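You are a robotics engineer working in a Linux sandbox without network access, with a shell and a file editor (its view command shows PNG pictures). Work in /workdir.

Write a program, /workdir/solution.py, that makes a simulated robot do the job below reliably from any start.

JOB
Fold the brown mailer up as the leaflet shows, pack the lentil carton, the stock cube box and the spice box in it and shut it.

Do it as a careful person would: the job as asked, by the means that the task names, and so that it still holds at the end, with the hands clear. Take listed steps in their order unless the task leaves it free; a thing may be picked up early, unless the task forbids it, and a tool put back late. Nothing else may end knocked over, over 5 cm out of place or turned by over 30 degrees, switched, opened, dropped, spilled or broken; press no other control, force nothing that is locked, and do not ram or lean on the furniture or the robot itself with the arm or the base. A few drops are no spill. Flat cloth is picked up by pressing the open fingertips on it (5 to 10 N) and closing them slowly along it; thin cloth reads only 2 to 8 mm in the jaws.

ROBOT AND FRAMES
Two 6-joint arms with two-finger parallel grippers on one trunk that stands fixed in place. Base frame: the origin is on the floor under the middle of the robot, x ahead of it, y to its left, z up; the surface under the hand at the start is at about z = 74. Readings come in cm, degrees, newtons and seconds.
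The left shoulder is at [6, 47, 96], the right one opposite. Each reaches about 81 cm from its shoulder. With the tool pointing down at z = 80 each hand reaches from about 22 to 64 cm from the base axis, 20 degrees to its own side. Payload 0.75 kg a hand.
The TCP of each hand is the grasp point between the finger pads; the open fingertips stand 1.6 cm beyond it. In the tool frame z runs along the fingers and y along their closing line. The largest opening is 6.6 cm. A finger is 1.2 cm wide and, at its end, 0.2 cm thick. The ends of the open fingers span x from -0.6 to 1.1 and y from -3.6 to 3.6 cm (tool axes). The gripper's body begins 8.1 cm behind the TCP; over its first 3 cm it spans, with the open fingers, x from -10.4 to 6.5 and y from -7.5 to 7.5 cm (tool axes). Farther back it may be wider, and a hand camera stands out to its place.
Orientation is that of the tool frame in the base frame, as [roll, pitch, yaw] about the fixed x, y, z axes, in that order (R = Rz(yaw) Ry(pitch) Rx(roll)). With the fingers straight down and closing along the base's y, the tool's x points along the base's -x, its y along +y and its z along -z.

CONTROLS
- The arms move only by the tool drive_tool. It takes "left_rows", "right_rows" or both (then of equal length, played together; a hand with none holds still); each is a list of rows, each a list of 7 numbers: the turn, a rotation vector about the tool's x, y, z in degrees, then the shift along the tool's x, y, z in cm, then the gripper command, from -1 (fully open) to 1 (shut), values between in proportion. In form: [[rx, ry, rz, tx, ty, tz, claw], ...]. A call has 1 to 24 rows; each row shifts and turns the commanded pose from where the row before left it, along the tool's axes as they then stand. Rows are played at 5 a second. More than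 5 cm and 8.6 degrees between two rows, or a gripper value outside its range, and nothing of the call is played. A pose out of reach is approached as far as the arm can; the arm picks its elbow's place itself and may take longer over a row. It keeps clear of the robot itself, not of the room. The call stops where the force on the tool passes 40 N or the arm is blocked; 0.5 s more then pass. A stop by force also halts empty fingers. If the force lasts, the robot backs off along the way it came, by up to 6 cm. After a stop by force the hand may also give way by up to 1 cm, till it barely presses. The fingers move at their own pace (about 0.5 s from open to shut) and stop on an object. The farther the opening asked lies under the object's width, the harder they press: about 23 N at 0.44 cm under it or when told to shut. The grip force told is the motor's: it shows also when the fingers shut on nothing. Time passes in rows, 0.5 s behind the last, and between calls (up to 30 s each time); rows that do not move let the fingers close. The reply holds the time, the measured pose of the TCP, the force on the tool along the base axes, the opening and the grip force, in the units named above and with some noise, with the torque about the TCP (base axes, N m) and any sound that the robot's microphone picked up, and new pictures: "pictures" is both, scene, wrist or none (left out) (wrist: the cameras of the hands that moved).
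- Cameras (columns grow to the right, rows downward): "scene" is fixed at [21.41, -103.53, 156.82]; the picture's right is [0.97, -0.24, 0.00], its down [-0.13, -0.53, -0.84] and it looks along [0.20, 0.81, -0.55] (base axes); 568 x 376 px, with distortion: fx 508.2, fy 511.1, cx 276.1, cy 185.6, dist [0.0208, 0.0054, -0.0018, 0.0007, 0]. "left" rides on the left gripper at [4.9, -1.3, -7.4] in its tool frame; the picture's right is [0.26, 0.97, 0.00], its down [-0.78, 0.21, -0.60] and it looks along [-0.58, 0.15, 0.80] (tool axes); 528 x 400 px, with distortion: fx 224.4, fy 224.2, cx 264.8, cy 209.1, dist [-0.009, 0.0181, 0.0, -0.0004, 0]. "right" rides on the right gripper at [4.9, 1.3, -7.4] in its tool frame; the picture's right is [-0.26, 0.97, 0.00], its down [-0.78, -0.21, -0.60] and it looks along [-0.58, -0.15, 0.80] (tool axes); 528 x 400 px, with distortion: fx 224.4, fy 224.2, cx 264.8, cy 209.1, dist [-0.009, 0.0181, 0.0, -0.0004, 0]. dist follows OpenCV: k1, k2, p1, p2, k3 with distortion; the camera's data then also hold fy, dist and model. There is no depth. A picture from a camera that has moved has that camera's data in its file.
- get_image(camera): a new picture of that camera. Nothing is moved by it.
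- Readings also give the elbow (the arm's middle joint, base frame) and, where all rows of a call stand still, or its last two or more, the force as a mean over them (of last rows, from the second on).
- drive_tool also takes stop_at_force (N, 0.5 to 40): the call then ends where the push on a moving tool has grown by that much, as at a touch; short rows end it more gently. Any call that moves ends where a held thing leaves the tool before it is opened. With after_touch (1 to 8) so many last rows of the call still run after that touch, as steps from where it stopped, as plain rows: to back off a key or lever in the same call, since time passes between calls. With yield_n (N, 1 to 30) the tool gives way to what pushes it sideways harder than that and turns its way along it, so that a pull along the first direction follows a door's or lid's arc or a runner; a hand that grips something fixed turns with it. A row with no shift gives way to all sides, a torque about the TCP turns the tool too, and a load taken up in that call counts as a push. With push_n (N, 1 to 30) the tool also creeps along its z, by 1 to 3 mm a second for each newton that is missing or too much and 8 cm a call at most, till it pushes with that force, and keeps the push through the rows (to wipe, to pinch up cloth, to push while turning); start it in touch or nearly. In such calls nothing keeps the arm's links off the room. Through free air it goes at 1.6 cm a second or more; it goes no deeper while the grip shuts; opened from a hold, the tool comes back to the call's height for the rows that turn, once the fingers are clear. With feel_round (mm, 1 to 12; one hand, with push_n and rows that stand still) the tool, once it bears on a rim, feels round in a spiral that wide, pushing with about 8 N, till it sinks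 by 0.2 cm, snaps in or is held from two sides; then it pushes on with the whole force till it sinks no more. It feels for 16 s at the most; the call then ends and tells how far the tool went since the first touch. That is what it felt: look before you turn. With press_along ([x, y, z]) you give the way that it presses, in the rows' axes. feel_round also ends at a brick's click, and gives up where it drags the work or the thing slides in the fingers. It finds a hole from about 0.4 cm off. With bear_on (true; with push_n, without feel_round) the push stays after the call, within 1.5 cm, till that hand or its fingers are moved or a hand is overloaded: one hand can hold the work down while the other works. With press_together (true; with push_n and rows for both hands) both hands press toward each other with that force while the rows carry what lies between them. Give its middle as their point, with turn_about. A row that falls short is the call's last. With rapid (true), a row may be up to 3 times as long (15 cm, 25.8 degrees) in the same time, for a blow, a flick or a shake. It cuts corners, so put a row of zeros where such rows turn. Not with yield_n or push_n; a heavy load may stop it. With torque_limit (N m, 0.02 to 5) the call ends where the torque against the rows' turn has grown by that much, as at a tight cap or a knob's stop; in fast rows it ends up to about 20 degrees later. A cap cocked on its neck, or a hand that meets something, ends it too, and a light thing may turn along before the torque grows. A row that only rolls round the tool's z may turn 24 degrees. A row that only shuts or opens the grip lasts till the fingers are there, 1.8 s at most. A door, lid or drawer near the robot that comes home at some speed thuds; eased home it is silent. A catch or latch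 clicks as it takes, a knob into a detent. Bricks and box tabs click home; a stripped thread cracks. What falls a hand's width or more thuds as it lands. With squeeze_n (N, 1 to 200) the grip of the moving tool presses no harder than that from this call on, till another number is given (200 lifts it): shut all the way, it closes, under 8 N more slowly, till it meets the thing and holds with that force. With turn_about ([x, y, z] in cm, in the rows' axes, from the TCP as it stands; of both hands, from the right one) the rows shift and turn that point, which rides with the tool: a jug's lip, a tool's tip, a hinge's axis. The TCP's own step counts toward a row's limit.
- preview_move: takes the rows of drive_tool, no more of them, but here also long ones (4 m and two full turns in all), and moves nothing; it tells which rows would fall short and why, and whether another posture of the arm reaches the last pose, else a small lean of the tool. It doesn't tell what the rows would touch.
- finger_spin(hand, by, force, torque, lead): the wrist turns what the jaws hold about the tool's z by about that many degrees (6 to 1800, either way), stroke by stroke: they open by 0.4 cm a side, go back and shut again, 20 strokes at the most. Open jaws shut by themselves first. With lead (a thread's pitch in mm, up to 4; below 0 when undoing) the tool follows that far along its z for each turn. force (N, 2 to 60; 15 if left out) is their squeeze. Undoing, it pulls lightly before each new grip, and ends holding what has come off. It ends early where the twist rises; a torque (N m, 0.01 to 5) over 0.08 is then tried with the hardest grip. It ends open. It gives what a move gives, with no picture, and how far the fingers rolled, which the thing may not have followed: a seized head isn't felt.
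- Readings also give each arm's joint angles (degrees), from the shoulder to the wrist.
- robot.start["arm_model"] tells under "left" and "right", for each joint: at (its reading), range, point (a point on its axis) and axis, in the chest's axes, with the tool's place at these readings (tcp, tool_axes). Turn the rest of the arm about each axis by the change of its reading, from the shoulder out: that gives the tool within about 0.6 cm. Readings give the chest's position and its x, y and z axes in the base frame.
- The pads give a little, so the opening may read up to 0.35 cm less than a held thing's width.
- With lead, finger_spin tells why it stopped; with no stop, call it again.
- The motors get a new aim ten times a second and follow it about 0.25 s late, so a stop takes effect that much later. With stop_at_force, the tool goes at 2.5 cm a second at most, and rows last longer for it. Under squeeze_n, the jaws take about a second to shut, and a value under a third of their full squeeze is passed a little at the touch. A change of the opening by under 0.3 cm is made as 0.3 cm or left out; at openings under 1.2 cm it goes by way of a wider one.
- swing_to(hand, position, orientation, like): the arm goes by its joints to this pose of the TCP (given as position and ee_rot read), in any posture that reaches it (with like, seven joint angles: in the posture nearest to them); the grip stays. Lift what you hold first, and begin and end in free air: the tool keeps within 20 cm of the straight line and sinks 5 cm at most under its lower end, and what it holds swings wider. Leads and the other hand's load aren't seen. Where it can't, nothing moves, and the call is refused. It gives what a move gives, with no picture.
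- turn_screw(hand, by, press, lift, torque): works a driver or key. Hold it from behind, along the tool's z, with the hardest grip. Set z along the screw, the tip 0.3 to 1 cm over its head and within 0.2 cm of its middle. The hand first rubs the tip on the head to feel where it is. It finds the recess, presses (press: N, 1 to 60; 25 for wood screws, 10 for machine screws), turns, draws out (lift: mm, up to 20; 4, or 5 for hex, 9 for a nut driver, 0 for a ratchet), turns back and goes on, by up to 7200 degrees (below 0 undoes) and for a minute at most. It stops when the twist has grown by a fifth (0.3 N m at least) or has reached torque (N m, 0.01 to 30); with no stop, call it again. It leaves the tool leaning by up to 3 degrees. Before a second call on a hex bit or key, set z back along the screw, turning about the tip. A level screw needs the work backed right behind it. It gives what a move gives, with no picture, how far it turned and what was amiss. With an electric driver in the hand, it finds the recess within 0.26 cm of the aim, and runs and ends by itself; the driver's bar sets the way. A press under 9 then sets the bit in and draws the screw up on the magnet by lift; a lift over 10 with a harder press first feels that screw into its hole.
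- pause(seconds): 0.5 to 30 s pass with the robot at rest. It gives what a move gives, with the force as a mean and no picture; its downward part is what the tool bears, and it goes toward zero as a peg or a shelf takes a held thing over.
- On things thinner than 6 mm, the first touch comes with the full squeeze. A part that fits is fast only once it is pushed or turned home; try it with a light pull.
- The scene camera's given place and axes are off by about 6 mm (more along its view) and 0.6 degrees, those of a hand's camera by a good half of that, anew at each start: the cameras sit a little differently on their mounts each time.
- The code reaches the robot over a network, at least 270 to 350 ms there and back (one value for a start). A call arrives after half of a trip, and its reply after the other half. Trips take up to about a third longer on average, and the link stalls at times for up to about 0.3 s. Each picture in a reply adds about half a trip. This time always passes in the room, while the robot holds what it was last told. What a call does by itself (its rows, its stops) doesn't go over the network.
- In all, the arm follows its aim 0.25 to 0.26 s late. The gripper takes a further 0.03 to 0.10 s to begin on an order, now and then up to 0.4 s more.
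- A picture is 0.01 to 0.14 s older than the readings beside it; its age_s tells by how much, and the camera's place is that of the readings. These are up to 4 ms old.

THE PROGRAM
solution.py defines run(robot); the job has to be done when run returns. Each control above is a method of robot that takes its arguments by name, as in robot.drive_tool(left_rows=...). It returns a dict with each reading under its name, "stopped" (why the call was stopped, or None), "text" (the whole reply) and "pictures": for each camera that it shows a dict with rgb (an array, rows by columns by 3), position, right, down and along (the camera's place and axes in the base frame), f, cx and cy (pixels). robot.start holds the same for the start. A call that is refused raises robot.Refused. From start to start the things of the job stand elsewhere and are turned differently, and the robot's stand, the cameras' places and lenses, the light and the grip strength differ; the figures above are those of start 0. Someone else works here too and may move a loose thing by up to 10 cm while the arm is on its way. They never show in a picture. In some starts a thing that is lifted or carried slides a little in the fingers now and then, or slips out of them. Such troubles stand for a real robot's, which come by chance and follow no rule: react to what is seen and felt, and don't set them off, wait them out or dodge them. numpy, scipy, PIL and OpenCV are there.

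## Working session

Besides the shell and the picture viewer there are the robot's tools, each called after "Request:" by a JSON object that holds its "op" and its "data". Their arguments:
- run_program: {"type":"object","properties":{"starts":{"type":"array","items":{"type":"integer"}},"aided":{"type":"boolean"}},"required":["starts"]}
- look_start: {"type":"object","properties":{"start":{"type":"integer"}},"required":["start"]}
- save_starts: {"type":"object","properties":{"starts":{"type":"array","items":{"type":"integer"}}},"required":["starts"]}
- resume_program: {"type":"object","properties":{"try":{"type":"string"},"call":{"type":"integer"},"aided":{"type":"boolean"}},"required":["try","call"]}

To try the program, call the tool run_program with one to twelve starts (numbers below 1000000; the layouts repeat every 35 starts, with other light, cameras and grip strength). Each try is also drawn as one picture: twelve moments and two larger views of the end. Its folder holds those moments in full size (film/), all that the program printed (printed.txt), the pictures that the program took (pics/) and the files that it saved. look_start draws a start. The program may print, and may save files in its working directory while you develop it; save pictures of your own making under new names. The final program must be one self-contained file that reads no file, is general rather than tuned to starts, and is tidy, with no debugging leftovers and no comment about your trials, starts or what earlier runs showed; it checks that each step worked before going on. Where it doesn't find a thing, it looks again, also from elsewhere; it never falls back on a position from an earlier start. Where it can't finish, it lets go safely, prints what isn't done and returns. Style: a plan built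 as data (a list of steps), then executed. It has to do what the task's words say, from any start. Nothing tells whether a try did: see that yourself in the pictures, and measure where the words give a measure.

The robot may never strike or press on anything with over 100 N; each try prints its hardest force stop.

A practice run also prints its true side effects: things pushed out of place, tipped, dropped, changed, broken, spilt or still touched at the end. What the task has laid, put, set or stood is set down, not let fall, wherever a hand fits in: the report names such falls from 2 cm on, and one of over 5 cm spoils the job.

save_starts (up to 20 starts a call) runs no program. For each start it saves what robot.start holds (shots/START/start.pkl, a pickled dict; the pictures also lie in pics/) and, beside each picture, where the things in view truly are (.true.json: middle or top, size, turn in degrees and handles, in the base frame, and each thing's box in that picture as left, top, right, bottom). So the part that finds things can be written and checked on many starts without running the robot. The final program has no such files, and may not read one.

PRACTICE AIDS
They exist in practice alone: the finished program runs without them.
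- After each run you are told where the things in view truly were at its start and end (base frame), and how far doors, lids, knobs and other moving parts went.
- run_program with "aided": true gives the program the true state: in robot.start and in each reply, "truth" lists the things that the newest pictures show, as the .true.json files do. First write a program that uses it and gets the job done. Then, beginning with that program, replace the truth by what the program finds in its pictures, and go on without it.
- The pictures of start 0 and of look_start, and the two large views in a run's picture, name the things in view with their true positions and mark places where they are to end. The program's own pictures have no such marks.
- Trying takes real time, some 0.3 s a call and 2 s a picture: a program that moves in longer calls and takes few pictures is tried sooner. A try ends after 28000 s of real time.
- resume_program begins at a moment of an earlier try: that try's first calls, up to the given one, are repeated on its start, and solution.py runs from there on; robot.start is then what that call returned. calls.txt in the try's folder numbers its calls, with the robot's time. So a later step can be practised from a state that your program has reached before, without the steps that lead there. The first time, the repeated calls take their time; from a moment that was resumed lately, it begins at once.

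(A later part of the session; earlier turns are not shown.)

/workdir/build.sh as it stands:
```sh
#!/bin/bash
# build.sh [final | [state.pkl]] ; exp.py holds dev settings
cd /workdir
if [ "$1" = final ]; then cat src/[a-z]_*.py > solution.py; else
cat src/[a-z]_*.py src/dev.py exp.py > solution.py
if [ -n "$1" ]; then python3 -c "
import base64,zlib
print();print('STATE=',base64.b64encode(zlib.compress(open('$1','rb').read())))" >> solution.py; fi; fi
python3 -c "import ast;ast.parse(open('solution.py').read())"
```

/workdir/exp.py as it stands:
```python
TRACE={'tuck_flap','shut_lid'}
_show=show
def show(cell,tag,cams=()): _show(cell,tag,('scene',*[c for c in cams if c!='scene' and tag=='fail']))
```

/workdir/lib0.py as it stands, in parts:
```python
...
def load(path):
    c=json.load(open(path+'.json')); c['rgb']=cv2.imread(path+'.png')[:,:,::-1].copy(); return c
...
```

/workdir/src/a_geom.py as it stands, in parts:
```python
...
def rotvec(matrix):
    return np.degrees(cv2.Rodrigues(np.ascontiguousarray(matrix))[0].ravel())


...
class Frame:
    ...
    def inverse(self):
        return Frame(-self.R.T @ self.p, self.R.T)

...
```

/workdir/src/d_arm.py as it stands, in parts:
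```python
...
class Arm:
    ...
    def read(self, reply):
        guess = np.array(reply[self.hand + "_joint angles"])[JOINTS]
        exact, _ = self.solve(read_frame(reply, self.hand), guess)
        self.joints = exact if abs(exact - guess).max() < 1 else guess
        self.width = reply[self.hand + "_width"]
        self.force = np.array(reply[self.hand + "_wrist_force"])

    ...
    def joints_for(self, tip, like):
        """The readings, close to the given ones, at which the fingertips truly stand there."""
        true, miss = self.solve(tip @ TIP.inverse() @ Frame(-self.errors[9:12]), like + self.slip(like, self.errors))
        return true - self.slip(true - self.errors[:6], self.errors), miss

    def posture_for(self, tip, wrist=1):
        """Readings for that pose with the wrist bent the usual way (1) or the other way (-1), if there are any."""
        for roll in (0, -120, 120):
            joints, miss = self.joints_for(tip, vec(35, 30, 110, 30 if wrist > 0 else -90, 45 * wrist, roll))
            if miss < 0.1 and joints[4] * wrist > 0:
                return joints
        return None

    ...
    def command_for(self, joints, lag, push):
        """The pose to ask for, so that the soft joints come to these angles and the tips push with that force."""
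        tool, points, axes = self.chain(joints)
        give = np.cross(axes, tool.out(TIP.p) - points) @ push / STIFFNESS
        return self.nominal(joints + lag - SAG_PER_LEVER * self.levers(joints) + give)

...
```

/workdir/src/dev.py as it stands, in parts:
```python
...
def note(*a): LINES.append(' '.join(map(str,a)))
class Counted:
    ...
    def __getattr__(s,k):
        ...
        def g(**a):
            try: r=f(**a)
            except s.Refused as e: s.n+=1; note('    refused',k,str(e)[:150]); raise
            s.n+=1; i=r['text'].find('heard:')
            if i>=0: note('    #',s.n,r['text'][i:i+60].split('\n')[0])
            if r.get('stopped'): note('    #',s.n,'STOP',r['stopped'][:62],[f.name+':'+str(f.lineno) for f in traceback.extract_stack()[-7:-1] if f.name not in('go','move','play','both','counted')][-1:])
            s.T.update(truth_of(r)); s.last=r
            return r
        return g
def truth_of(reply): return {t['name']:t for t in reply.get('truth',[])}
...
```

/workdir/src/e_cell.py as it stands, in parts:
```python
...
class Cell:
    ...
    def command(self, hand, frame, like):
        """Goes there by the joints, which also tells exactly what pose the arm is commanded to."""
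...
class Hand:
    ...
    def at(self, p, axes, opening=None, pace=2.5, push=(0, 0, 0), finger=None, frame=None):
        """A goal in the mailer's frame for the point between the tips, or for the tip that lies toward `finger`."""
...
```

```bash
cd /workdir && sed -n '1,/^def fold_ears/p' src/j_fold.py
```

```text
# ---------------------------------------------------------------- folding
#
# Folded card springs back by about two fifths, so each crease is bent well past the angle it is to keep.

def on_panel(name, point, **angles):
    """Where a point of the right half of the flat blank is, with the creases bent so."""
    return panel_frames({key.replace("_", " "): angle for key, angle in angles.items()})[name].out(point)


def let_set(cell, seconds):
    """Keeps a crease bent for a while, so that it takes its set."""
    cell.take(cell.robot.pause(seconds=seconds))


def press_floor(hand, spot, axes, opening, force):
    """Holds the mailer down with the fingertips on its floor."""
    hand.go(hand.at((spot[0], -12, 10), axes, opening), hand.at((*spot, 8), axes), hand.at((*spot, 1.1), axes),
            settle=0.15)
    hand.go(hand.at((*spot, 0.45), axes, pace=0.3), hand.at((*spot, 0.45), axes, push=-force * Z))


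def lift_off(hand, *then):
    hand.go(hand.here(), hand.here(1.5 * Z), *then)


def leave_floor(hand):
    lift_off(hand, hand.here(8 * Z), hand.here((0, -14, 12)))


def over_rim(hand, height, lean=37, spread=0, **more):
    """A goal for the fingers with their lowest corners over the middle of the hand's own side wall."""
    spot = (-3 + spread / 5, -9.6 + 0.5 * cosd(lean), RIM + 0.5 * sind(lean) + height)
    return hand.at(spot, (90, lean, 0), spread, **more)


def press_rim(hand, force, **pose):
    """The way onto the rim of the side wall, ending with that push."""
    return [over_rim(hand, 2.7, **pose), over_rim(hand, 1, **pose), over_rim(hand, -0.1, pace=0.3, **pose),
            over_rim(hand, -0.1, push=-force * Z, **pose)]


def leave_rim(hand):
    return [hand.here(), hand.here(1.5 * Z, pace=0.5), hand.here((-2, -10, 7))]


def drag_blank(cell, place):
    """Slides the blank there under the fingertips of both hands, which keep clear of its cuts and of a raised lid."""
    start, target = cell.box, on_table(*place)

    def touch(hand, z, **more):
        if cell.angles.get("back", 0) > 20:
            return hand.at((-2.5, -11.5, z), (90, 7, 0), 5, **more)
        near_robot = start.out(hand.mirror @ (2.5, -12.3, 0))[0] < 28.5
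        return hand.at((8.8, -8, z) if near_robot else (2.5, -12.3, z), (90, 20, 0), 3, **more)

    def path(*heights, frame=start, **more):
        return lambda hand: [touch(hand, z, frame=frame, **more) for z in heights]

    def drag(hand):
        first, last = (path(0.45, frame=frame, pace=0.6, push=-6 * Z)(hand)[0] for frame in (start, target))
        way = last.tip.p - first.tip.p
        return [first, last._replace(push=last.push + 2 * way / max(0.8, np.linalg.norm(way)))]
    both(cell, path(7, 4, 1), settle=0.15)
    both(cell, path(0.45, pace=0.3))
    both(cell, drag)
    cell.box = target
    both(cell, path(0.45, 4, 11, frame=target))


def lift_edge(cell, name, x, y, rock):
    """Presses the card with one fingertip, hooks its edge with the other and rocks back, to bend the edge up."""
    hand, span = cell.hands[name], 6.2

    def outer(inward, z, lean, **more):
        return hand.at((x, y + inward, z), (90, lean, 90), span, finger=-Y, **more)

    def inner(inward, z, lean, opening=span, **more):
        return hand.at((x, y + inward + span, z), (90, lean, 90), span, finger=Y, **more)._replace(opening=opening)

    hand.swing(outer(-0.9, 12, 2))
    hand.go(outer(-0.9, 6, 2), outer(-0.9, 1, 1), inner(-0.9, 0.9, 0), settle=0.15)
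    hand.go(inner(-0.9, 0.3, 0, pace=0.3), inner(-0.9, 0.3, 0, push=-9 * Z))
    card = hand.fingertip(Y)[2]
    hand.go(inner(-0.9, card + 0.2, 0, pace=0.3), outer(-0.9, card - 0.1, 5, pace=0.3),
            outer(-0.9, card - 0.3, 5, push=-9 * Z))
    table = hand.fingertip(-Y)[2]
    tilt = np.clip(np.degrees((card - table) / span) + 0.4, 0.5, 5)
    z, press = card + 0.08, 2 * Y - 24 * Z
    hand.go(outer(-0.9, table + 0.05, tilt + 1.5, push=-Z))
    for ease in (0.05, 0.13, 0.21, 0.29, 0.37):
        hand.go(outer(0.2, table + ease, tilt + 1.5, pace=0.25, push=-Z))
        if hand.fingertip(-Y)[1] > y - 0.1:
            break
    hand.go(inner(0.2, z, tilt, pace=0.2, push=-Z), inner(0.2, z, tilt, push=-24 * Z), inner(0.2, z, tilt, push=press))
    hand.go(inner(0.2, z, tilt, 0, push=press), squeeze_n=7.5)
    if hand.arm.width > span - 0.7:
        hand.go(inner(0.2, z, -4, 0, pace=2, push=press), inner(0.2, z + 0.1, -rock, 0, pace=2, push=press - 3 * Z))
    opening = min(WIDEST, hand.arm.width + 0.6)
    hand.go(hand.here(opening=opening), hand.here(0.5 * Z, opening, 0.5), squeeze_n=200)
    hand.go(hand.here((0, -0.6, 1.5), WIDEST, 0.5), inner(-0.5, 7, 0, WIDEST), inner(-0.5, 12, 0, WIDEST))


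def raise_wall(cell, name, wall, skew, hold):
    """Takes a wall by its lifted ear and swings it over, while the other hand holds the floor down."""
    hand, s, top = cell.hands[name], 1 if wall == "back" else -1, 158
    ear = f"right {wall} ear"

    def grip(angle):
        slant = np.interp(angle, (10, 60), (skew, 28))
        bend = np.interp(angle, (0, 10, 85, 100, 160), (50, 50, 0, -3, -42))
        held = Frame((s * 8.9, -10.4, CARD / 2), tool_axes((-s * sind(slant), cosd(slant), 0), (-s, 0, 0)))
        return panel_frames({wall: angle, ear: bend})[ear] @ held

    def swung(angle, peak=0, opening=0, pace=1.2):
        bending = max(0, angle - max(0, 0.55 * (max(angle, peak) - 12))) / 7.2
        inward = np.interp(angle, (0, 20, 70, 90, 120, 160), (0, 4, 6, 10, 12, 4))
        push = bending * vec(-s * sind(angle), 0, cosd(angle)) - inward * vec(s * cosd(angle), 0, sind(angle))
        return hand.at(grip(angle).p, grip(angle).R, opening, pace, push)

    def under(y, z, opening=4, pace=2.5):
        return hand.at((s * 8.9, y, z), grip(0).R, opening, pace, finger=-Z)

    press_floor(hand.other, *hold, 22)
    hand.go(hand.at((0, -26, 16), (60, 0, 0)))
    hand.swing(hand.at((s * 6, -21, 14), grip(0).R), wrist=-1)
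    hand.go(under(-16.6, 6), under(-16.6, 1.5), under(-16, 0.8, pace=0.4), settle=0.15)
    hand.go(under(-11, 0.8, pace=0.7), under(-10.8, 0.9, 3, 0.1), under(-10.6, 0.9, 2, 0.1), under(-10.4, 0.9, 1, 0.1),
            swung(0, opening=1, pace=0.3), settle=0.2)
    hand.go(swung(0), squeeze_n=200)
    if hand.arm.width < 0.08:
        raise Failed(f"the {wall} ear is not between the fingers")
    hand.go(*map(swung, np.linspace(9, 98, 10)), carrying=True)
    lift_off(hand.other, hand.other.at((-2 - s, -7, 7), (80, 25, 0)), hand.other.at((-4, -24, 11), (90, 15, 0)))
    hand.go(*map(swung, np.linspace(104, top, 10)), carrying=True)
    let_set(cell, 15)
    hand.go(*[swung(angle, top, pace=1.5) for angle in np.linspace(top, 85, 8)[1:]], swung(85)._replace(push=0 * Z))
    hand.go(hand.here(opening=3))
    hand.go(hand.here(back=9), hand.here((0, -4, 4), back=9))


def fold_ears(cell, name):
```

View /workdir/runs/080_start1006/film.png

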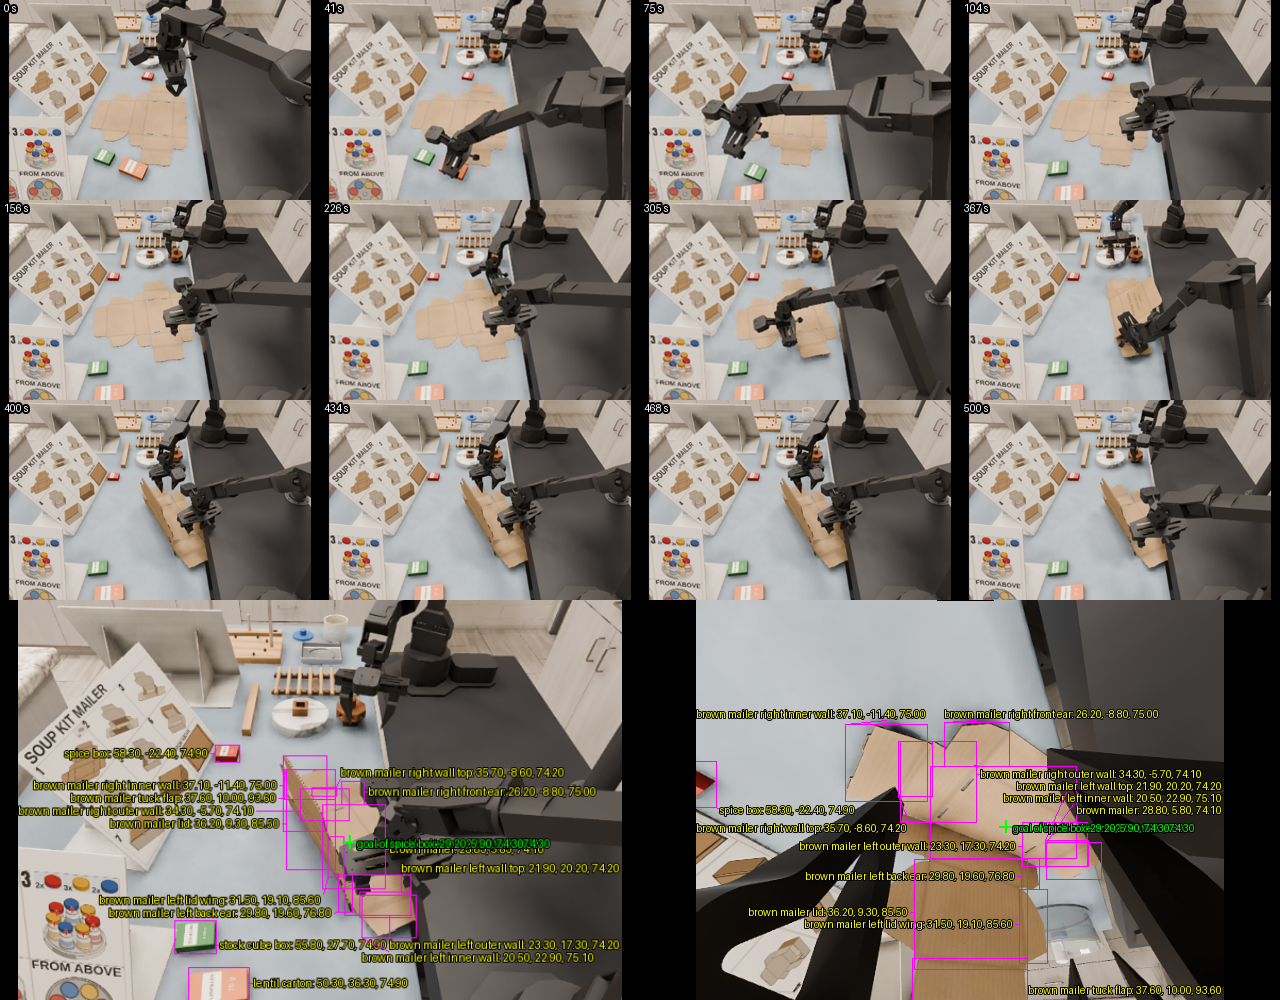

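```bash
cd /workdir && python3 - <<'E'
s=open('src/dev.py').read()
s=s.replace("            s.T.update(truth_of(r)); s.last=r\n","            if 'out of reach' in r['text']: note('    #',s.n,'REACH',[l[:420] for l in r['text'].split('\\n') if 'reach' in l],r.get('left_joint angles'),r.get('right_joint angles'))\n            s.T.update(truth_of(r)); s.last=r\n")
open('src/dev.py','w').write(s)
E
cp exp.py exp_base.py; echo "LAST=10" >> exp.py; ./build.sh runs/080_start1006/state_9.pkl; grep -l "out of reach" runs/0[67]*/dev.txt | head -30
```

```text
runs/065_start2/dev.txt
runs/066_start1/dev.txt
runs/068_start8/dev.txt
runs/070_start13/dev.txt
runs/071_start19/dev.txt
runs/071_start22/dev.txt
runs/073_start19/dev.txt
runs/075_start100/dev.txt
runs/075_start101/dev.txt
runs/075_start102/dev.txt
runs/075_start103/dev.txt
runs/075_start104/dev.txt
runs/075_start105/dev.txt
```

Request:
{"op": "resume_program", "data": {"try": "080_start1006", "call": 207, "aided": true}}

```text
start 1006: the program ran to its end; ended at 500 s after 132 calls; force stops 0; side effects: none; picture: runs/081_start1006/film.png
truly, at the start (base frame, cm): brown mailer middle [34.6, 3.7, 74.1], turned -94.0 degrees; lentil carton middle [43.5, 27.6, 74.9], turned -111.0 degrees; brown mailer inside top [35.0, 3.7, 74.3], turned -94.0 degrees; stock cube box middle [54.5, 23.3, 74.9], turned -109.0 degrees; spice box middle [40.7, -23.3, 74.9], turned -104.0 degrees; brown mailer left front ear middle [26.7, 16.3, 74.1], turned to -0.0 degrees (shut 90.0, open 0.0); brown mailer left outer wall middle [35.4, 16.4, 74.1], turned to -0.0 degrees (shut 90.0, open 0.0); brown mailer left wall top middle [35.6, 19.6, 74.1], turned to 0.0 degrees (shut 90.0, open 0.0); brown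 mailer left inner wall middle [35.9, 22.8, 74.1], turned to 0.0 degrees (shut 90.0, open 0.0); brown mailer right front ear middle [25.1, -7.8, 74.1], turned to -0.0 degrees (shut 90.0, open 0.0); brown mailer front wall middle [25.8, 4.3, 74.1], turned to 0.0 degrees (shut 90.0, open 0.0); brown mailer left back ear middle [44.0, 15.2, 74.1], turned to 0.0 degrees (shut 90.0, open 0.0); brown mailer right outer wall middle [33.7, -9.0, 74.1], turned to -0.0 degrees (shut 90.0, open 0.0); brown mailer right wall top middle [33.5, -12.3, 74.1], turned to 0.0 degrees (shut 90.0, open 0.0); brown mailer right inner wall middle [33.3, -15.4, 74.1], turned to 0.0 degrees (shut 90.0, open 0.0); brown mailer back wall middle [43.4, 3.1, 74.1], turned to -0.0 degrees (shut 90.0, open 0.0)
truly, at the end (base frame, cm): brown mailer middle [28.6, 5.4, 74.1], turned -66.0 degrees; lentil carton middle [50.3, 36.3, 74.9], turned -82.0 degrees; brown mailer inside top [29.0, 5.6, 74.3], turned -66.0 degrees; stock cube box middle [55.8, 27.7, 74.9], turned -82.0 degrees; spice box middle [58.3, -22.4, 74.9], turned -91.0 degrees; brown mailer left lid wing middle [31.7, 18.7, 85.6], turned to 1.5 degrees (shut 90.0, open 0.0); brown mailer left back ear middle [30.0, 19.3, 76.8], turned to -9.9 degrees (shut 90.0, open 0.0); brown mailer left inner wall middle [20.8, 22.8, 75.0], turned to 16.5 degrees (shut 90.0, open 0.0); brown mailer right front ear middle [25.6, -9.0, 75.0], turned to 18.5 degrees (shut 90.0, open 0.0); brown mailer left wall top middle [22.1, 20.0, 74.2], turned to 0.5 degrees (shut 90.0, open 0.0); brown mailer left outer wall middle [23.4, 17.1, 74.2], turned to 0.2 degrees (shut 90.0, open 0.0); brown mailer right inner wall middle [36.4, -11.9, 75.0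], turned to 16.5 degrees (shut 90.0, open 0.0); brown mailer right wall top middle [35.2, -9.1, 74.2], turned to 0.8 degrees (shut 90.0, open 0.0); brown mailer right outer wall middle [33.9, -6.2, 74.1], turned to 0.0 degrees (shut 90.0, open 0.0); brown mailer tuck flap middle [37.6, 9.5, 93.6], turned to -0.0 degrees (shut 90.0, open 0.0); brown mailer lid middle [36.1, 8.8, 85.5], turned to 1.3 degrees (shut 90.0, open 0.0)
truly, parts that move: brown mailer left front ear turns from 90 (shut) to 0 (open) degrees: -0 at the start, -0 to 0.9 on the way, 0.8 at the end; brown mailer left outer wall turns from 90 (shut) to 0 (open) degrees: -0 at the start, -0.2 to 0.9 on the way, 0.2 at the end; brown mailer left wall top turns from 90 (shut) to 0 (open) degrees: 0 at the start, -0.3 to 3.5 on the way, 0.5 at the end; brown mailer left inner wall turns from 90 (shut) to 0 (open) degrees: 0 at the start, 0 to 42.2 on the way, 16.5 at the end; brown mailer right front ear turns from 90 (shut) to 0 (open) degrees: -0 at the start, -0 to 45.1 on the way, 18.5 at the end; brown mailer front wall turns from 90 (shut) to 0 (open) degrees: 0 at the start, 0 to 0.4 on the way, 0.4 at the end; brown mailer left back ear turns from 90 (shut) to 0 (open) degrees: 0 at the start, -36.1 to 49.1 on the way, -9.9 at the end; brown mailer right outer wall turns from 90 (shut) to 0 (open) degrees: -0 at the start, -0.2 to 0.1 on the way, 0 at the end
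FAILED at 10 slide the blank outward: a pose was out of reach
```

```bash
cd /workdir && grep REACH runs/081_start1006/dev.txt | head -3 | cut -c1-900; python3 - <<'E'
import pickle,numpy as np
s=pickle.load(open([__import__('glob').glob('shots/*/start.pkl')][0][0],'rb'))
print(np.round(s['arm_model']['left']['range']))
E
for f in runs/07[0135]*/dev.txt; do if grep -q "out of reach" $f; then echo $f; awk '/^[0-9]+ /{s=$0} /out of reach/{c[s]++} END{for(k in c) print "   ",k,c[k]}' $f; fi; done
```

```text
    # 222 REACH ["left hand out of reach, approached as far as the arm can: row 20 (row 20: the arm would meet the robot's body; short by 0.1 cm and 3.0 degrees)"] [49.1, 28.8, 0.0, 131.3, -28.9, -25.9, -70.4] [33.4, 12.5, 0.0, 114.7, 15.1, 51.0, -79.6]
    # 235 REACH ["left hand out of reach, approached as far as the arm can: row 7 (row 7: the arm would meet the robot's body; short by 1.1 cm and 1.0 degrees)"] [65.0, 11.8, 0.0, 123.2, -5.2, 37.7, -5.6] [57.4, 33.0, 0.0, 88.5, 3.4, 56.2, -59.3]
    # 250 REACH ["left hand out of reach, approached as far as the arm can: row 6 (row 6: the arm would meet the robot's body; short by 1.5 cm and 1.0 degrees)"] [64.5, 10.9, 0.0, 124.3, -4.8, 37.5, -6.4] [57.2, 33.4, 0.0, 87.9, 3.4, 56.5, -59.4]
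[[-175.  175.]
 [-104.   70.]
 [   0.    0.]
 [   2.  178.]
 [-175.  175.]
 [-105.  126.]
 [-175.  175.]]
runs/070_start13/dev.txt
    4 slide the blank between the hands #118 8
runs/071_start19/dev.txt
    17 roll the right side in #377 2
runs/071_start22/dev.txt
    17 roll the right side in #380 1
runs/073_start19/dev.txt
    29 shut the lid #641 1
runs/075_start100/dev.txt
    29 shut the lid #651 14
runs/075_start101/dev.txt
    29 shut the lid #651 10
runs/075_start102/dev.txt
    29 shut the lid #632 12
runs/075_start103/dev.txt
    29 shut the lid #694 14
runs/075_start104/dev.txt
    29 shut the lid #603 10
runs/075_start105/dev.txt
    29 shut the lid #641 10
```

```bash
cd /workdir && cp exp_base.py exp.py && cat >> exp.py <<'E'
LAST=-1
def peek(cell,hand,goal,like=None):
    arm=cell.arms[hand]; j=arm.posture_for(goal.tip) if like is None else arm.joints_for(goal.tip,like)[0]
    if j is None: return 'noIK'
    f=arm.command_for(j,np.zeros(6),goal.push); step=arm.command.inverse()@f
    r=cell.robot.r.preview_move(**{hand+'_rows':[np.r_[rotvec(step.R),step.p,1-2*(goal.opening or 6.6)/6.6].tolist()]})
    m=re.search(r"short by ([\d.]+) cm and ([\d.]+)",r['text'])
    return (('B' if 'body' in r['text'] else '?')+m[1]+'/'+m[2][:-2]) if m else 'ok'
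def HOOK(cell):
    h=cell.hands['left']
    print(cell.box.p,cell.box.yaw)
    for pose,op in (((90,7,0),5),((90,7,0),2),((90,0,0),5),((90,-7,0),5),((90,20,0),5),((120,10,-30),5),((150,10,-60),5),((115,7,0),5)):
        for z in (0.45,7):
            print(pose,op,z,[ (x,y,peek(cell,'left',h.at((x,y,z),pose,op))) for x,y in ((-2.5,-11.5),(-1,-11.5),(0.5,-11.5),(2,-11.5),(-2.5,-8.5))])
E
./build.sh runs/080_start1006/state_10.pkl; grep -c . exp.py; for f in runs/0[67]*/dev.txt; do awk -v f=$f '/^[0-9]+ /{s=$1} /FAILED:/{if(s==9||s==11) print f,s,$0}' $f; done | cut -c1-170
```

```text
17
runs/068_start8/dev.txt 9   FAILED: a pose was out of reach
runs/071_start22/dev.txt 11   FAILED: it found no way there; nothing moved
```

Request:
{"op": "resume_program", "data": {"try": "080_start1006", "call": 231, "aided": true}}

```text
start 1006: the program ran to its end; ended at 407 s after 80 calls; force stops 0; side effects: none; picture: runs/082_start1006/film.png
truly, at the start (base frame, cm): brown mailer middle [34.6, 3.7, 74.1], turned -94.0 degrees; lentil carton middle [43.5, 27.6, 74.9], turned -111.0 degrees; brown mailer inside top [35.0, 3.7, 74.3], turned -94.0 degrees; stock cube box middle [54.5, 23.3, 74.9], turned -109.0 degrees; spice box middle [40.7, -23.3, 74.9], turned -104.0 degrees; brown mailer left front ear middle [26.7, 16.3, 74.1], turned to -0.0 degrees (shut 90.0, open 0.0); brown mailer left outer wall middle [35.4, 16.4, 74.1], turned to -0.0 degrees (shut 90.0, open 0.0); brown mailer left wall top middle [35.6, 19.6, 74.1], turned to 0.0 degrees (shut 90.0, open 0.0); brown mailer left inner wall middle [35.9, 22.8, 74.1], turned to 0.0 degrees (shut 90.0, open 0.0); brown mailer right front ear middle [25.1, -7.8, 74.1], turned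 to -0.0 degrees (shut 90.0, open 0.0); brown mailer front wall middle [25.8, 4.3, 74.1], turned to 0.0 degrees (shut 90.0, open 0.0); brown mailer left back ear middle [44.0, 15.2, 74.1], turned to 0.0 degrees (shut 90.0, open 0.0); brown mailer right outer wall middle [33.7, -9.0, 74.1], turned to -0.0 degrees (shut 90.0, open 0.0); brown mailer right wall top middle [33.5, -12.3, 74.1], turned to 0.0 degrees (shut 90.0, open 0.0); brown mailer right inner wall middle [33.3, -15.4, 74.1], turned to 0.0 degrees (shut 90.0, open 0.0); brown mailer back wall middle [43.4, 3.1, 74.1], turned to -0.0 degrees (shut 90.0, open 0.0)
truly, at the end (base frame, cm): brown mailer middle [28.8, 5.8, 74.1], turned -64.0 degrees; lentil carton middle [50.3, 36.3, 74.9], turned -82.0 degrees; brown mailer inside top [29.2, 5.9, 74.3], turned -64.0 degrees; stock cube box middle [55.8, 27.7, 74.9], turned -82.0 degrees; spice box middle [58.3, -22.4, 74.9], turned -91.0 degrees; brown mailer left lid wing middle [31.5, 19.1, 85.6], turned to 1.5 degrees (shut 90.0, open 0.0); brown mailer left back ear middle [29.8, 19.6, 76.8], turned to -9.4 degrees (shut 90.0, open 0.0); brown mailer tuck flap middle [37.6, 10.0, 93.6], turned to -0.0 degrees (shut 90.0, open 0.0); brown mailer lid middle [36.2, 9.3, 85.5], turned to 1.3 degrees (shut 90.0, open 0.0); brown mailer left inner wall middle [20.5, 22.9, 75.1], turned to 16.4 degrees (shut 90.0, open 0.0); brown mailer left wall top middle [21.9, 20.2, 74.2], turned to 0.1 degrees (shut 90.0, open 0.0); brown mailer left outer wall middle [23.3, 17.3, 74.2], turned to 0.6 degrees (shut 90.0, open 0.0); brown mailer right front ear middle [26.2, -8.8, 75.0], turned to 18.5 degrees (shut 90.0, open 0.0); brown mailer right inner wall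 middle [37.1, -11.4, 75.0], turned to 16.5 degrees (shut 90.0, open 0.0); brown mailer back wall middle [34.7, 8.6, 77.0], turned to 77.7 degrees (shut 90.0, open 0.0); brown mailer left front ear middle [15.7, 12.9, 74.2], turned to 0.6 degrees (shut 90.0, open 0.0)
truly, parts that move: brown mailer left front ear turns from 90 (shut) to 0 (open) degrees: -0 at the start, -0 to 0.6 on the way, 0.6 at the end; brown mailer left outer wall turns from 90 (shut) to 0 (open) degrees: -0 at the start, -0.1 to 0.7 on the way, 0.6 at the end; brown mailer left wall top turns from 90 (shut) to 0 (open) degrees: 0 at the start, 0 to 0.7 on the way, 0.1 at the end; brown mailer left inner wall turns from 90 (shut) to 0 (open) degrees: 0 at the start, 0 to 16.8 on the way, 16.4 at the end; brown mailer right front ear turns from 90 (shut) to 0 (open) degrees: -0 at the start, -0 to 18.5 on the way, 18.5 at the end; brown mailer front wall turns from 90 (shut) to 0 (open) degrees: 0 at the start, 0 to 0.4 on the way, 0.4 at the end; brown mailer left back ear turns from 90 (shut) to 0 (open) degrees: 0 at the start, -36.3 to 49.3 on the way, -9.4 at the end; brown mailer right outer wall turns from 90 (shut) to 0 (open) degrees: -0 at the start, -0 to 0.1 on the way, 0.1 at the end
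[29.1  5.8 74. ] 26.103828314260827
(90, 7, 0) 5 0.45 [(-2.5, -11.5, 'B6.3/3'), (-1, -11.5, 'B4.9/2'), (0.5, -11.5, 'B2.6/2'), (2, -11.5, 'B0.6/0'), (-2.5, -8.5, 'B5.3/2')]
(90, 7, 0) 5 7 [(-2.5, -11.5, 'B0.9/1'), (-1, -11.5, 'ok'), (0.5, -11.5, 'ok'), (2, -11.5, 'ok'), (-2.5, -8.5, 'ok')]
(90, 7, 0) 2 0.45 [(-2.5, -11.5, 'B6.3/3'), (-1, -11.5, 'B4.9/2'), (0.5, -11.5, 'B2.6/2'), (2, -11.5, 'B0.6/0'), (-2.5, -8.5, 'B5.3/2')]
(90, 7, 0) 2 7 [(-2.5, -11.5, 'B0.9/1'), (-1, -11.5, 'ok'), (0.5, -11.5, 'ok'), (2, -11.5, 'ok'), (-2.5, -8.5, 'ok')]
(90, 0, 0) 5 0.45 [(-2.5, -11.5, 'B5.9/4'), (-1, -11.5, 'B4.0/3'), (0.5, -11.5, 'B0.4/0'), (2, -11.5, 'ok'), (-2.5, -8.5, 'B4.4/3')]
(90, 0, 0) 5 7 [(-2.5, -11.5, 'B0.4/0'), (-1, -11.5, 'ok'), (0.5, -11.5, 'ok'), (2, -11.5, 'ok'), (-2.5, -8.5, 'ok')]
(90, -7, 0) 5 0.45 [(-2.5, -11.5, 'B5.3/6'), (-1, -11.5, 'B3.3/4'), (0.5, -11.5, 'B0.4/0'), (2, -11.5, 'ok'), (-2.5, -8.5, 'B3.7/4')]
(90, -7, 0) 5 7 [(-2.5, -11.5, 'ok'), (-1, -11.5, 'ok'), (0.5, -11.5, 'ok'), (2, -11.5, 'ok'), (-2.5, -8.5, 'ok')]
(90, 20, 0) 5 0.45 [(-2.5, -11.5, 'B7.3/6'), (-1, -11.5, 'B6.0/5'), (0.5, -11.5, 'B4.6/4'), (2, -11.5, 'B1.5/1'), (-2.5, -8.5, 'B6.6/5')]
(90, 20, 0) 5 7 [(-2.5, -11.5, 'B1.8/2'), (-1, -11.5, 'B0.4/0'), (0.5, -11.5, 'ok'), (2, -11.5, 'ok'), (-2.5, -8.5, 'B0.4/0')]
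(120, 10, -30) 5 0.45 [(-2.5, -11.5, 'B6.3/18'), (-1, -11.5, 'B4.9/14'), (0.5, -11.5, 'B2.3/7'), (2, -11.5, 'ok'), (-2.5, -8.5, 'B5.5/14')]
(120, 10, -30) 5 7 [(-2.5, -11.5, 'B0.8/3'), (-1, -11.5, 'ok'), (0.5, -11.5, 'ok'), (2, -11.5, 'ok'), (-2.5, -8.5, 'ok')]
(150, 10, -60) 5 0.45 [(-2.5, -11.5, 'ok'), (-1, -11.5, 'ok'), (0.5, -11.5, 'ok'), (2, -11.5, 'ok'), (-2.5, -8.5, 'ok')]
(150, 10, -60) 5 7 [(-2.5, -11.5, 'ok'), (-1, -11.5, 'ok'), (0.5, -11.5, 'ok'), (2, -11.5, 'ok'), (-2.5, -8.5, 'ok')]
(115, 7, 0) 5 0.45 [(-2.5, -11.5, 'B5.9/5'), (-1, -11.5, 'B4.0/4'), (0.5, -11.5, 'B0.6/1'), (2, -11.5, 'ok'), (-2.5, -8.5, 'B4.3/4')]
(115, 7, 0) 5 7 [(-2.5, -11.5, 'B0.7/1'), (-1, -11.5, 'ok'), (0.5, -11.5, 'ok'), (2, -11.5, 'ok'), (-2.5, -8.5, 'ok')]
done
```

```bash
cd /workdir && sed -n '/^def find_blank/,$p' src/f_find.py | tail -n +22; cat src/i_goods.py
```

```text
def fit_camera(picture, box, angles, spread, reaches):
    """Moves the picture's frame till the mailer's edges fit; returns the fit's information and its size."""
    start, change = picture.frame, np.zeros(6)
    for reach in reaches:
        _, flat, seen, normal, _ = measure_skyline(picture, box, angles, reach, picture.frame)
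        points = box.out(flat)

        def gaps(x):
            return ((picture.project(points, start.nudged(x)) - seen) * normal).sum(axis=1)
        for _ in range(3):
            weight = 1 / (1 + (gaps(change) / (0.25 * reach)) ** 2)
            change, information = least_squares(lambda x: np.r_[gaps(x) * weight, x / spread], change, 1)
        picture.frame = start.nudged(change)
    return information, int((abs(gaps(change)) < 0.7).sum())


def add_view(cell, picture, rough):
    """Keeps a picture of the flat blank for the calibration, if enough of its outline fits."""
    spread = vec(0.8, 0.8, 0.8, 2.5, 2.5, 2.5) if rough else vec(0.4, 0.4, 0.4, 1, 1, 1)
    information, count = fit_camera(picture, cell.box, {}, spread, (24, 16, 10, 6, 3, 3) if rough else (10, 6, 3, 3))
    if count >= 50:
        floor = np.diag(vec(0.05, 0.05, 0.05, 0.15, 0.15, 0.15) ** 2) * (1 if picture.hand else 0.05)
        weight = np.linalg.cholesky(np.linalg.inv(np.linalg.inv(information) + floor)).T
        cell.views.append((picture.hand, picture.joints, cell.box.inverse() @ picture.frame, weight))


def calibrate(cell):
    """Fits both arms' errors, the scene camera and the blank's place to all views of the flat blank."""
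    scene = given_frame(cell.robot.start["pictures"]["scene"])
    spread = np.r_[np.tile([1.0, 1.0, 1.2, 2.5, 2.0, 2.5, 0.3, 0.3, 0.3, 0.06, 0.06, 0.12], 2),
                   [0.5, 0.5, 0.8, 0.4, 0.4, 0.4], [20, 20, 40]]
    start = cell.box

    def unpack(x):
        return {"left": x[:12], "right": x[12:24]}, scene.nudged(x[24:30]), start.nudged([*x[30:32], 0, 0, 0, x[32]])

    def misfits(x):
        errors, scene_frame, box = unpack(x)
        result = []
        for hand, joints, seen, weight in cell.views:
            arm = cell.arms.get(hand)
            camera = arm.true_tool(joints, errors[hand]) @ arm.mount if hand else scene_frame
            gap = (box @ seen).inverse() @ camera
            result.append(weight @ np.r_[gap.p, rotvec(gap.R)])
        return np.array(result)

    x, trust = np.zeros(33), np.ones((len(cell.views), 1))
    for _ in range(4):
        x, _ = least_squares(lambda x: np.r_[(misfits(x) * trust).ravel(), x / spread], x, 1)
        sizes = np.linalg.norm(misfits(x), axis=1, keepdims=True)
        trust = 1 / np.sqrt(1 + (sizes / 6) ** 2)
    errors, cell.scene, cell.box = unpack(x)
    for hand, arm in cell.arms.items():
        arm.errors = errors[hand]


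LOOKOUTS = [((-2, -17, 19), (50, -5, 0)), ((0, -15, 9), (90, 0, 0)), ((-1, -12, 9), (90, 35, 70)),
            ((-4, -8, 9), (10, 20, 0)), ((2, -10, 9), (70, 35, -60))]


def survey(cell):
    """Finds the blank and learns each arm's errors from several views of it."""
    cell.views = []
    for hand, arm in cell.arms.items():
        arm.mount, share = fit_mount(cell.picture(hand), arm.mount, arm.width)
        if share < 0.5:
            raise Failed(f"the {hand} camera does not show its fingers")
    pictures = [cell.picture(camera) for camera in ("scene", *HANDS)]
    cell.box = find_blank(pictures)
    for picture in pictures:
        add_view(cell, picture, True)
    calibrate(cell)
    for hand, arm in cell.arms.items():
        cell.swing(hand, arm.tip)
    for number, (p, angles) in enumerate(LOOKOUTS):
        centre = on_table(min(cell.box.p[0], 34), cell.box.p[1] / 2, 0)
        both(cell, lambda hand: [hand.at(p, angles, WIDEST, 4, frame=centre)])
        for hand in HANDS:
            add_view(cell, cell.picture(hand), number < 2)
        calibrate(cell)
    both(cell, lambda hand: [hand.here((0, -6, 6))])


def is_surveyed(cell):
    """Whether the arms were calibrated on enough views of the blank, and it still lies where it did then."""
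    before = cell.box
    look(cell)
    return near(before, cell.box, 0.5, 1.5) and all(sum(view[0] == hand for view in cell.views) > 3 for hand in HANDS)


# ---------------------------------------------------------------- finding the goods

class Good(NamedTuple):
    """A small box: its size and colour, the hand that takes it, where it waits and its y in the mailer."""
    name: str
    length: float
    width: float
    hues: tuple
    saturation: float
    hand: str
    aside: tuple
    slot: float


THICK = 1.8
LENTILS = Good("lentil carton", 9.0, 5.0, (13.5, 24.5), 0.14, "left", (50.5, 36.5, 8), 3.4)
STOCK = Good("stock cube box", 6.5, 4.5, (75, 150), 0.1, "left", (56, 28, 8), -3.65)
SPICE = Good("spice box", 5.5, 4.5, (-15, 13), 0.2, "right", (58.5, -22.5, 0), -0.6)
GOODS = (LENTILS, STOCK, SPICE)


def good_evidence(cell, picture, good):
    """1 where the picture has this good's colour, a little under 0 where it shows something else.

    Orange takes the hue of card in shade, where it is the more vivid, and in glare, where only its place tells.
    """
    low, high = good.hues
    red, green = picture.rgb[..., 0], picture.rgb[..., 1]
    if good is LENTILS:
        mailer = cv2.dilate(mailer_mask(picture, mailer_rims(cell.box, cell.angles)), np.ones((9, 9), np.uint8))
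        high += 4 * picture.saturation + 35 * picture.glare * (1 - mailer)
        high = np.where((red - green > 48) | (red > 135), high, low)
    match = (picture.hue > low) & (picture.hue < high) & (picture.saturation > good.saturation)
    return cv2.GaussianBlur((np.where(match, 1, -0.25) * picture.free).astype(np.float32), (0, 0), 1)


def fit_good(cell, picture, good, guess):
    """The good's place close to this one, and the share of its outline that has its colour."""
    evidence = good_evidence(cell, picture, good)
    corners = [(x * good.length / 2, y * good.width / 2, z) for x in (-1, 1) for y in (-1, 1) for z in (0, THICK)]

    def outline(x):
        return cv2.convexHull(np.round(16 * picture.project(guess.shifted(*x).out(corners))).astype(np.int32))

    def score(x):
        mask = cv2.fillConvexPoly(np.zeros(evidence.shape, np.uint8), outline(x), 1, shift=4)
        return cv2.mean(evidence, mask)[0] * cv2.countNonZero(mask) / area

    area = max(1, cv2.contourArea(outline((0, 0, 0))) / 256)
    fits = [climb(score, (0, 0, yaw), (1, 1, 8), (1, 0.5, 0.25, 0.12, 0.06)) for yaw in (0, -45, 45, 90)]
    x, share = max(fits, key=lambda fit: fit[1] - (0.0007 * abs(fit[0][2]) if good in cell.goods else 0))
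    place = guess.shifted(*x)
    return place.shifted(0, 0, -180 * np.round(place.yaw / 180)), share


def search_good(cell, picture, good):
    """The best match for the good anywhere on the free part of the table."""
    grid, pixels, shown = top_view(picture, TABLE + THICK / 2, 0.5)
    evidence = picture.sample(good_evidence(cell, picture, good), pixels) * shown
    match = cv2.blur(evidence, (9, 9)) - 0.7 * cv2.blur(evidence, (29, 29))
    x, y = grid[..., 0], grid[..., 1]
    match[(x < 20) | (x > 68) | (y > 45) | (y < np.where(x < 48, -27, -40))] = -1
    spot = grid[np.unravel_index(match.argmax(), match.shape)]
    return fit_good(cell, picture, good, on_table(*spot[:2], cell.goods.get(good, Frame()).yaw))


SEARCH_POSES = [((38, -26, 22), (0, 0, 0)), ((28, -33, 22), (0, -15, 0)), ((28, -16, 22), (30, -5, 0))]


def find_good(cell, good):
    """Looks for the good with the scene camera, and then with its hand's camera from several places."""
    hand, fits = cell.hands[good.hand], []
    for pose in (None, *SEARCH_POSES):
        if pose:
            hand.swing(hand.at(*pose, frame=on_table(0, 0, 0)))
        fits.append(search_good(cell, cell.picture(hand.name if pose else "scene"), good))
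        if fits[-1][1] > (0.48 if pose else 0.58):
            break
    place, share = max(fits, key=lambda fit: fit[1])
    if share < 0.3:
        raise Failed(f"the {good.name} is not to be seen")
    cell.goods[good] = place
    return place


# ---------------------------------------------------------------- moving the goods

GRIP = 14  # N
PACKING = (0, 15, 180)  # the posture that keeps the hand clear of the upright lid
OVER_WALLS = 9.0  # a height of the fingertips at which a good clears the walls


def hover(hand, axes, place, back, x=0.0, opening=None):
    """The goal for taking a good that lies there, drawn back along the fingers."""
    return hand.at(vec(x, 0, 0.65) - back * posture(*axes)[:, 2], axes, opening, frame=place)


def take_good(cell, good, axes, low=0.0):
    """Comes down on the good, watching that it stays where it is, and grips it across its width."""
    hand, place = cell.hands[good.hand], cell.goods[good]
    if good not in cell.inside:
        hand.swing(hover(hand, axes, place, 12))
    for back in (7, 2.5):
        hand.go(hover(hand, axes, place, back, opening=WIDEST), settle=0.2)
        seen, share = fit_good(cell, cell.picture(hand.name), good, place)
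        if share < 0.3 or np.linalg.norm(seen.p - place.p) > (3 if back > 3 else 1.5):
            raise Failed(f"the {good.name} is no longer where it was")
        place = cell.goods[good] = seen
    opening = min(WIDEST, good.width + 1.3)
    hand.go(hover(hand, axes, place, 2, opening=opening), settle=0.15)
    hand.go(hover(hand, axes, place.nudged([0, 0, low, 0, 0, 0]), 0)._replace(pace=0.7), settle=0.15)
    hand.go(hand.here(opening=0), squeeze_n=GRIP)
    if abs(hand.arm.width - good.width + 0.1) > 0.45:
        raise Failed(f"the {good.name} is not between the fingers")
    hand.holds = good


def put_good(cell, good, axes, place, low=0.0, opening=1.2):
    """Lowers the good till it rests there, lets go and lifts the fingers clear of it."""
    hand = cell.hands[good.hand]

    def over(height, **more):
        return hand.at((0, 0, 0.65 + low + height), axes, frame=place, **more)
    hand.go(over(2.3, pace=1.5), settle=0.12, carrying=True)
    hand.go(over(0.5, pace=0.6), over(-0.1, pace=0.3), carrying=True)
    hand.go(hand.here(opening=min(WIDEST, good.width + opening)), squeeze_n=200)
    cell.goods[good], hand.holds = place, None
    hand.go(over(2.5, pace=1), over(OVER_WALLS))


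def set_aside(cell, good):
    """Moves the good out of the room that the folding takes."""
    hand, aside = cell.hands[good.hand], on_table(*good.aside)
    place = find_good(cell, good)
    if near(place, aside, 2.0, 15):
        return

    def margin(choice):
        skew, lean = choice
        poses = [hover(hand, (heading, lean, 0), spot, back) for heading, spot in ((skew, place), (0, aside))
                 for back in (0, 7)]
        return min(20 - 0.1 * abs(lean - 14) - 0.7 * abs(skew), *(hand.arm.margin(pose.tip) for pose in poses))
    skew, lean = max(((skew, lean) for skew in (0, 15, -15) for lean in (0, 8, 15, 22, 30, 38, 44)), key=margin)
    if margin((skew, lean)) < 1:
        raise Failed(f"the {good.name} is out of reach")
    take_good(cell, good, (skew, lean, 0))
    hand.go(hand.here(2.8 * Z, pace=1), hand.at((0, 0, 3.4), (0, lean, 0), frame=aside), carrying=True)
    put_good(cell, good, (0, lean, 0), aside)


def is_aside(cell, good):
    make_ready(cell.hands[good.hand])
    return near(find_good(cell, good), on_table(*good.aside), 2.5, 20)


# ---------------------------------------------------------------- packing

GAP = (2.3, -3.5)  # the y to which the inner sides of the first two goods are pushed
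OUTSIDE = ((-5, -24, 15), PACKING)


def slot(cell, y):
    return cell.box @ Frame((0.4, y, CARD))


def corners_in_box(cell, good):
    corners = [(x * good.length / 2, y * good.width / 2, 0) for x in (-1, 1) for y in (-1, 1)]
    return cell.box.into(cell.goods[good].out(corners))


def gap_sides(cell):
    return corners_in_box(cell, LENTILS)[:, 1].min(), corners_in_box(cell, STOCK)[:, 1].max()


def way_in(hand):
    """The way in over the mailer's side, clear of the lid."""
    return [hand.at((-1, y, OVER_WALLS + 0.6), PACKING) for y in (-24, -10)]


def enter(hand):
    if not hand.is_over_box:
        hand.swing(hand.at(*OUTSIDE))
        hand.go(*way_in(hand))


def leave(hand):
    if hand.is_over_box:
        hand.go(*reversed(way_in(hand)), hand.at(*OUTSIDE))


def look_inside(cell, goods):
    """Finds these goods in the mailer from above, and tells whether they are all there."""
    hand = cell.hands["right"]
    leave(hand.other)
    enter(hand)
    for spot in ((-1.5, 0, 11), (-3, -1.5, 12.5)):
        hand.go(hand.at(spot, PACKING, WIDEST))
        picture = cell.picture(hand.name)
        box, _, share = fine_fit([picture], rough_fit([picture], cell.box, cell.angles, {})[0], cell.angles, {}, {})
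        if share > 0.3:
            cell.box = box
        fits = {good: max((fit_good(cell, picture, good, slot(cell, y)) for y in (-5, 0, 5)), key=lambda fit: fit[1])
                for good in goods}
        cell.inside = [good for good, (_, share) in fits.items() if share > 0.3]
        cell.goods.update({good: fits[good][0] for good in cell.inside})
        if len(cell.inside) == len(goods):
            break
    leave(hand)
    return len(cell.inside) == len(goods)


def pack(cell, good):
    """Lays the good on the mailer's floor; the last one goes into the gap between the others."""
    hand, place, low, opening = cell.hands[good.hand], slot(cell, good.slot), 0.0, 0.9
    if good is SPICE:
        place, low, opening = slot(cell, np.mean(gap_sides(cell))), 0.4, 0.45
    if good in cell.inside:
        enter(hand)
        take_good(cell, good, PACKING, low)
        route = [hand.at((-0.6, 0, OVER_WALLS), PACKING, pace=1, frame=cell.goods[good])]
    else:
        lying = find_good(cell, good)
        if min(hand.arm.margin(hover(hand, PACKING, lying, back).tip) for back in (0, 12)) < 1:
            set_aside(cell, good)
        take_good(cell, good, PACKING, low)
        route = [hand.here(2.8 * Z, pace=1), *way_in(hand)]
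    hand.go(*route, hand.at((-0.6, 0, OVER_WALLS), PACKING, frame=place), carrying=True)
    put_good(cell, good, PACKING, place, low + 0.3 * (good is SPICE), opening)


def is_packed(cell, good):
    """Whether the good lies on the floor near its place, clear of where the flap comes down."""
    if not look_inside(cell, GOODS[:GOODS.index(good) + 1]):
        return False
    corners = corners_in_box(cell, good)
    return (abs(corners[:, :2] - (0.4, 0)) < (5.6, 9.2)).all() and abs(corners[:, 1].mean() - good.slot) < 2.2


def make_gap(cell):
    """Pushes the two goods in the mailer toward its sides with the shut fingers."""
    hand, middle = cell.hands["right"], np.mean(gap_sides(cell))
    enter(hand)
    hand.other.go(*press_rim(hand.other, 12, lean=55))
    hand.go(hand.at((0.7, middle, OVER_WALLS), PACKING, 0), hand.at((0.7, middle, 3), PACKING), settle=0.15)
    hand.go(hand.at((0.7, middle, 0.8), PACKING, pace=0.7))
    for good, side, edge in zip(GOODS, (1, -1), GAP):
        def beside(y, **more):
            return hand.at((corners_in_box(cell, good)[:, 0].mean() + 0.35, y, 0.8), (6.5 * side, *PACKING[1:]), **more)
        hand.go(beside(middle, pace=0.7), beside(edge - 0.77 * side, pace=0.25), settle=0.1)
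    hand.go(hand.at((0.7, SPICE.slot, 0.8), PACKING, pace=0.7), hand.at((0.7, SPICE.slot, OVER_WALLS), PACKING))
    hand.other.go(*leave_rim(hand.other))


def has_gap(cell):
    return look_inside(cell, (LENTILS, STOCK)) and np.subtract(*gap_sides(cell)) > SPICE.width + 0.6


def in_way_of_wings(cell):
    """The goods that lie where a wing comes down, each with the y of its outer edge."""
    edges = {good: abs(corners_in_box(cell, good)[:, 1]).max() for good in (LENTILS, STOCK)}
    return {good: edge for good, edge in edges.items() if edge > 7.55}


def close_up(cell):
    """Pushes those goods in from the side wall, with the hand astride it."""
    for good, edge in in_way_of_wings(cell).items():
        hand = cell.hands["left" if good is LENTILS else "right"]
        x, gap = corners_in_box(cell, good)[:, 0].mean() + 0.35, edge / 2 + 4.6

        def astride(y, z, pace=2.5):
            return hand.at((x, -y, z), (6.5, *PACKING[1:]), 5, pace, finger=Y)
        hand.other.go(*press_rim(hand.other, 12))
        hand.swing(hand.at(*OUTSIDE))
        hand.go(astride(7.9, OVER_WALLS), astride(7.9, 4.5), astride(gap, 2.9), settle=0.12)
        hand.go(astride(gap, 0.9, 0.4), astride(7.7, 0.9, 0.15), settle=0.1)
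        hand.go(astride(8.1, 2.9, 0.5), astride(8.1, OVER_WALLS))
        hand.other.go(*leave_rim(hand.other))
        leave(hand)


def has_room_for_wings(cell):
    return look_inside(cell, GOODS) and not in_way_of_wings(cell)
```

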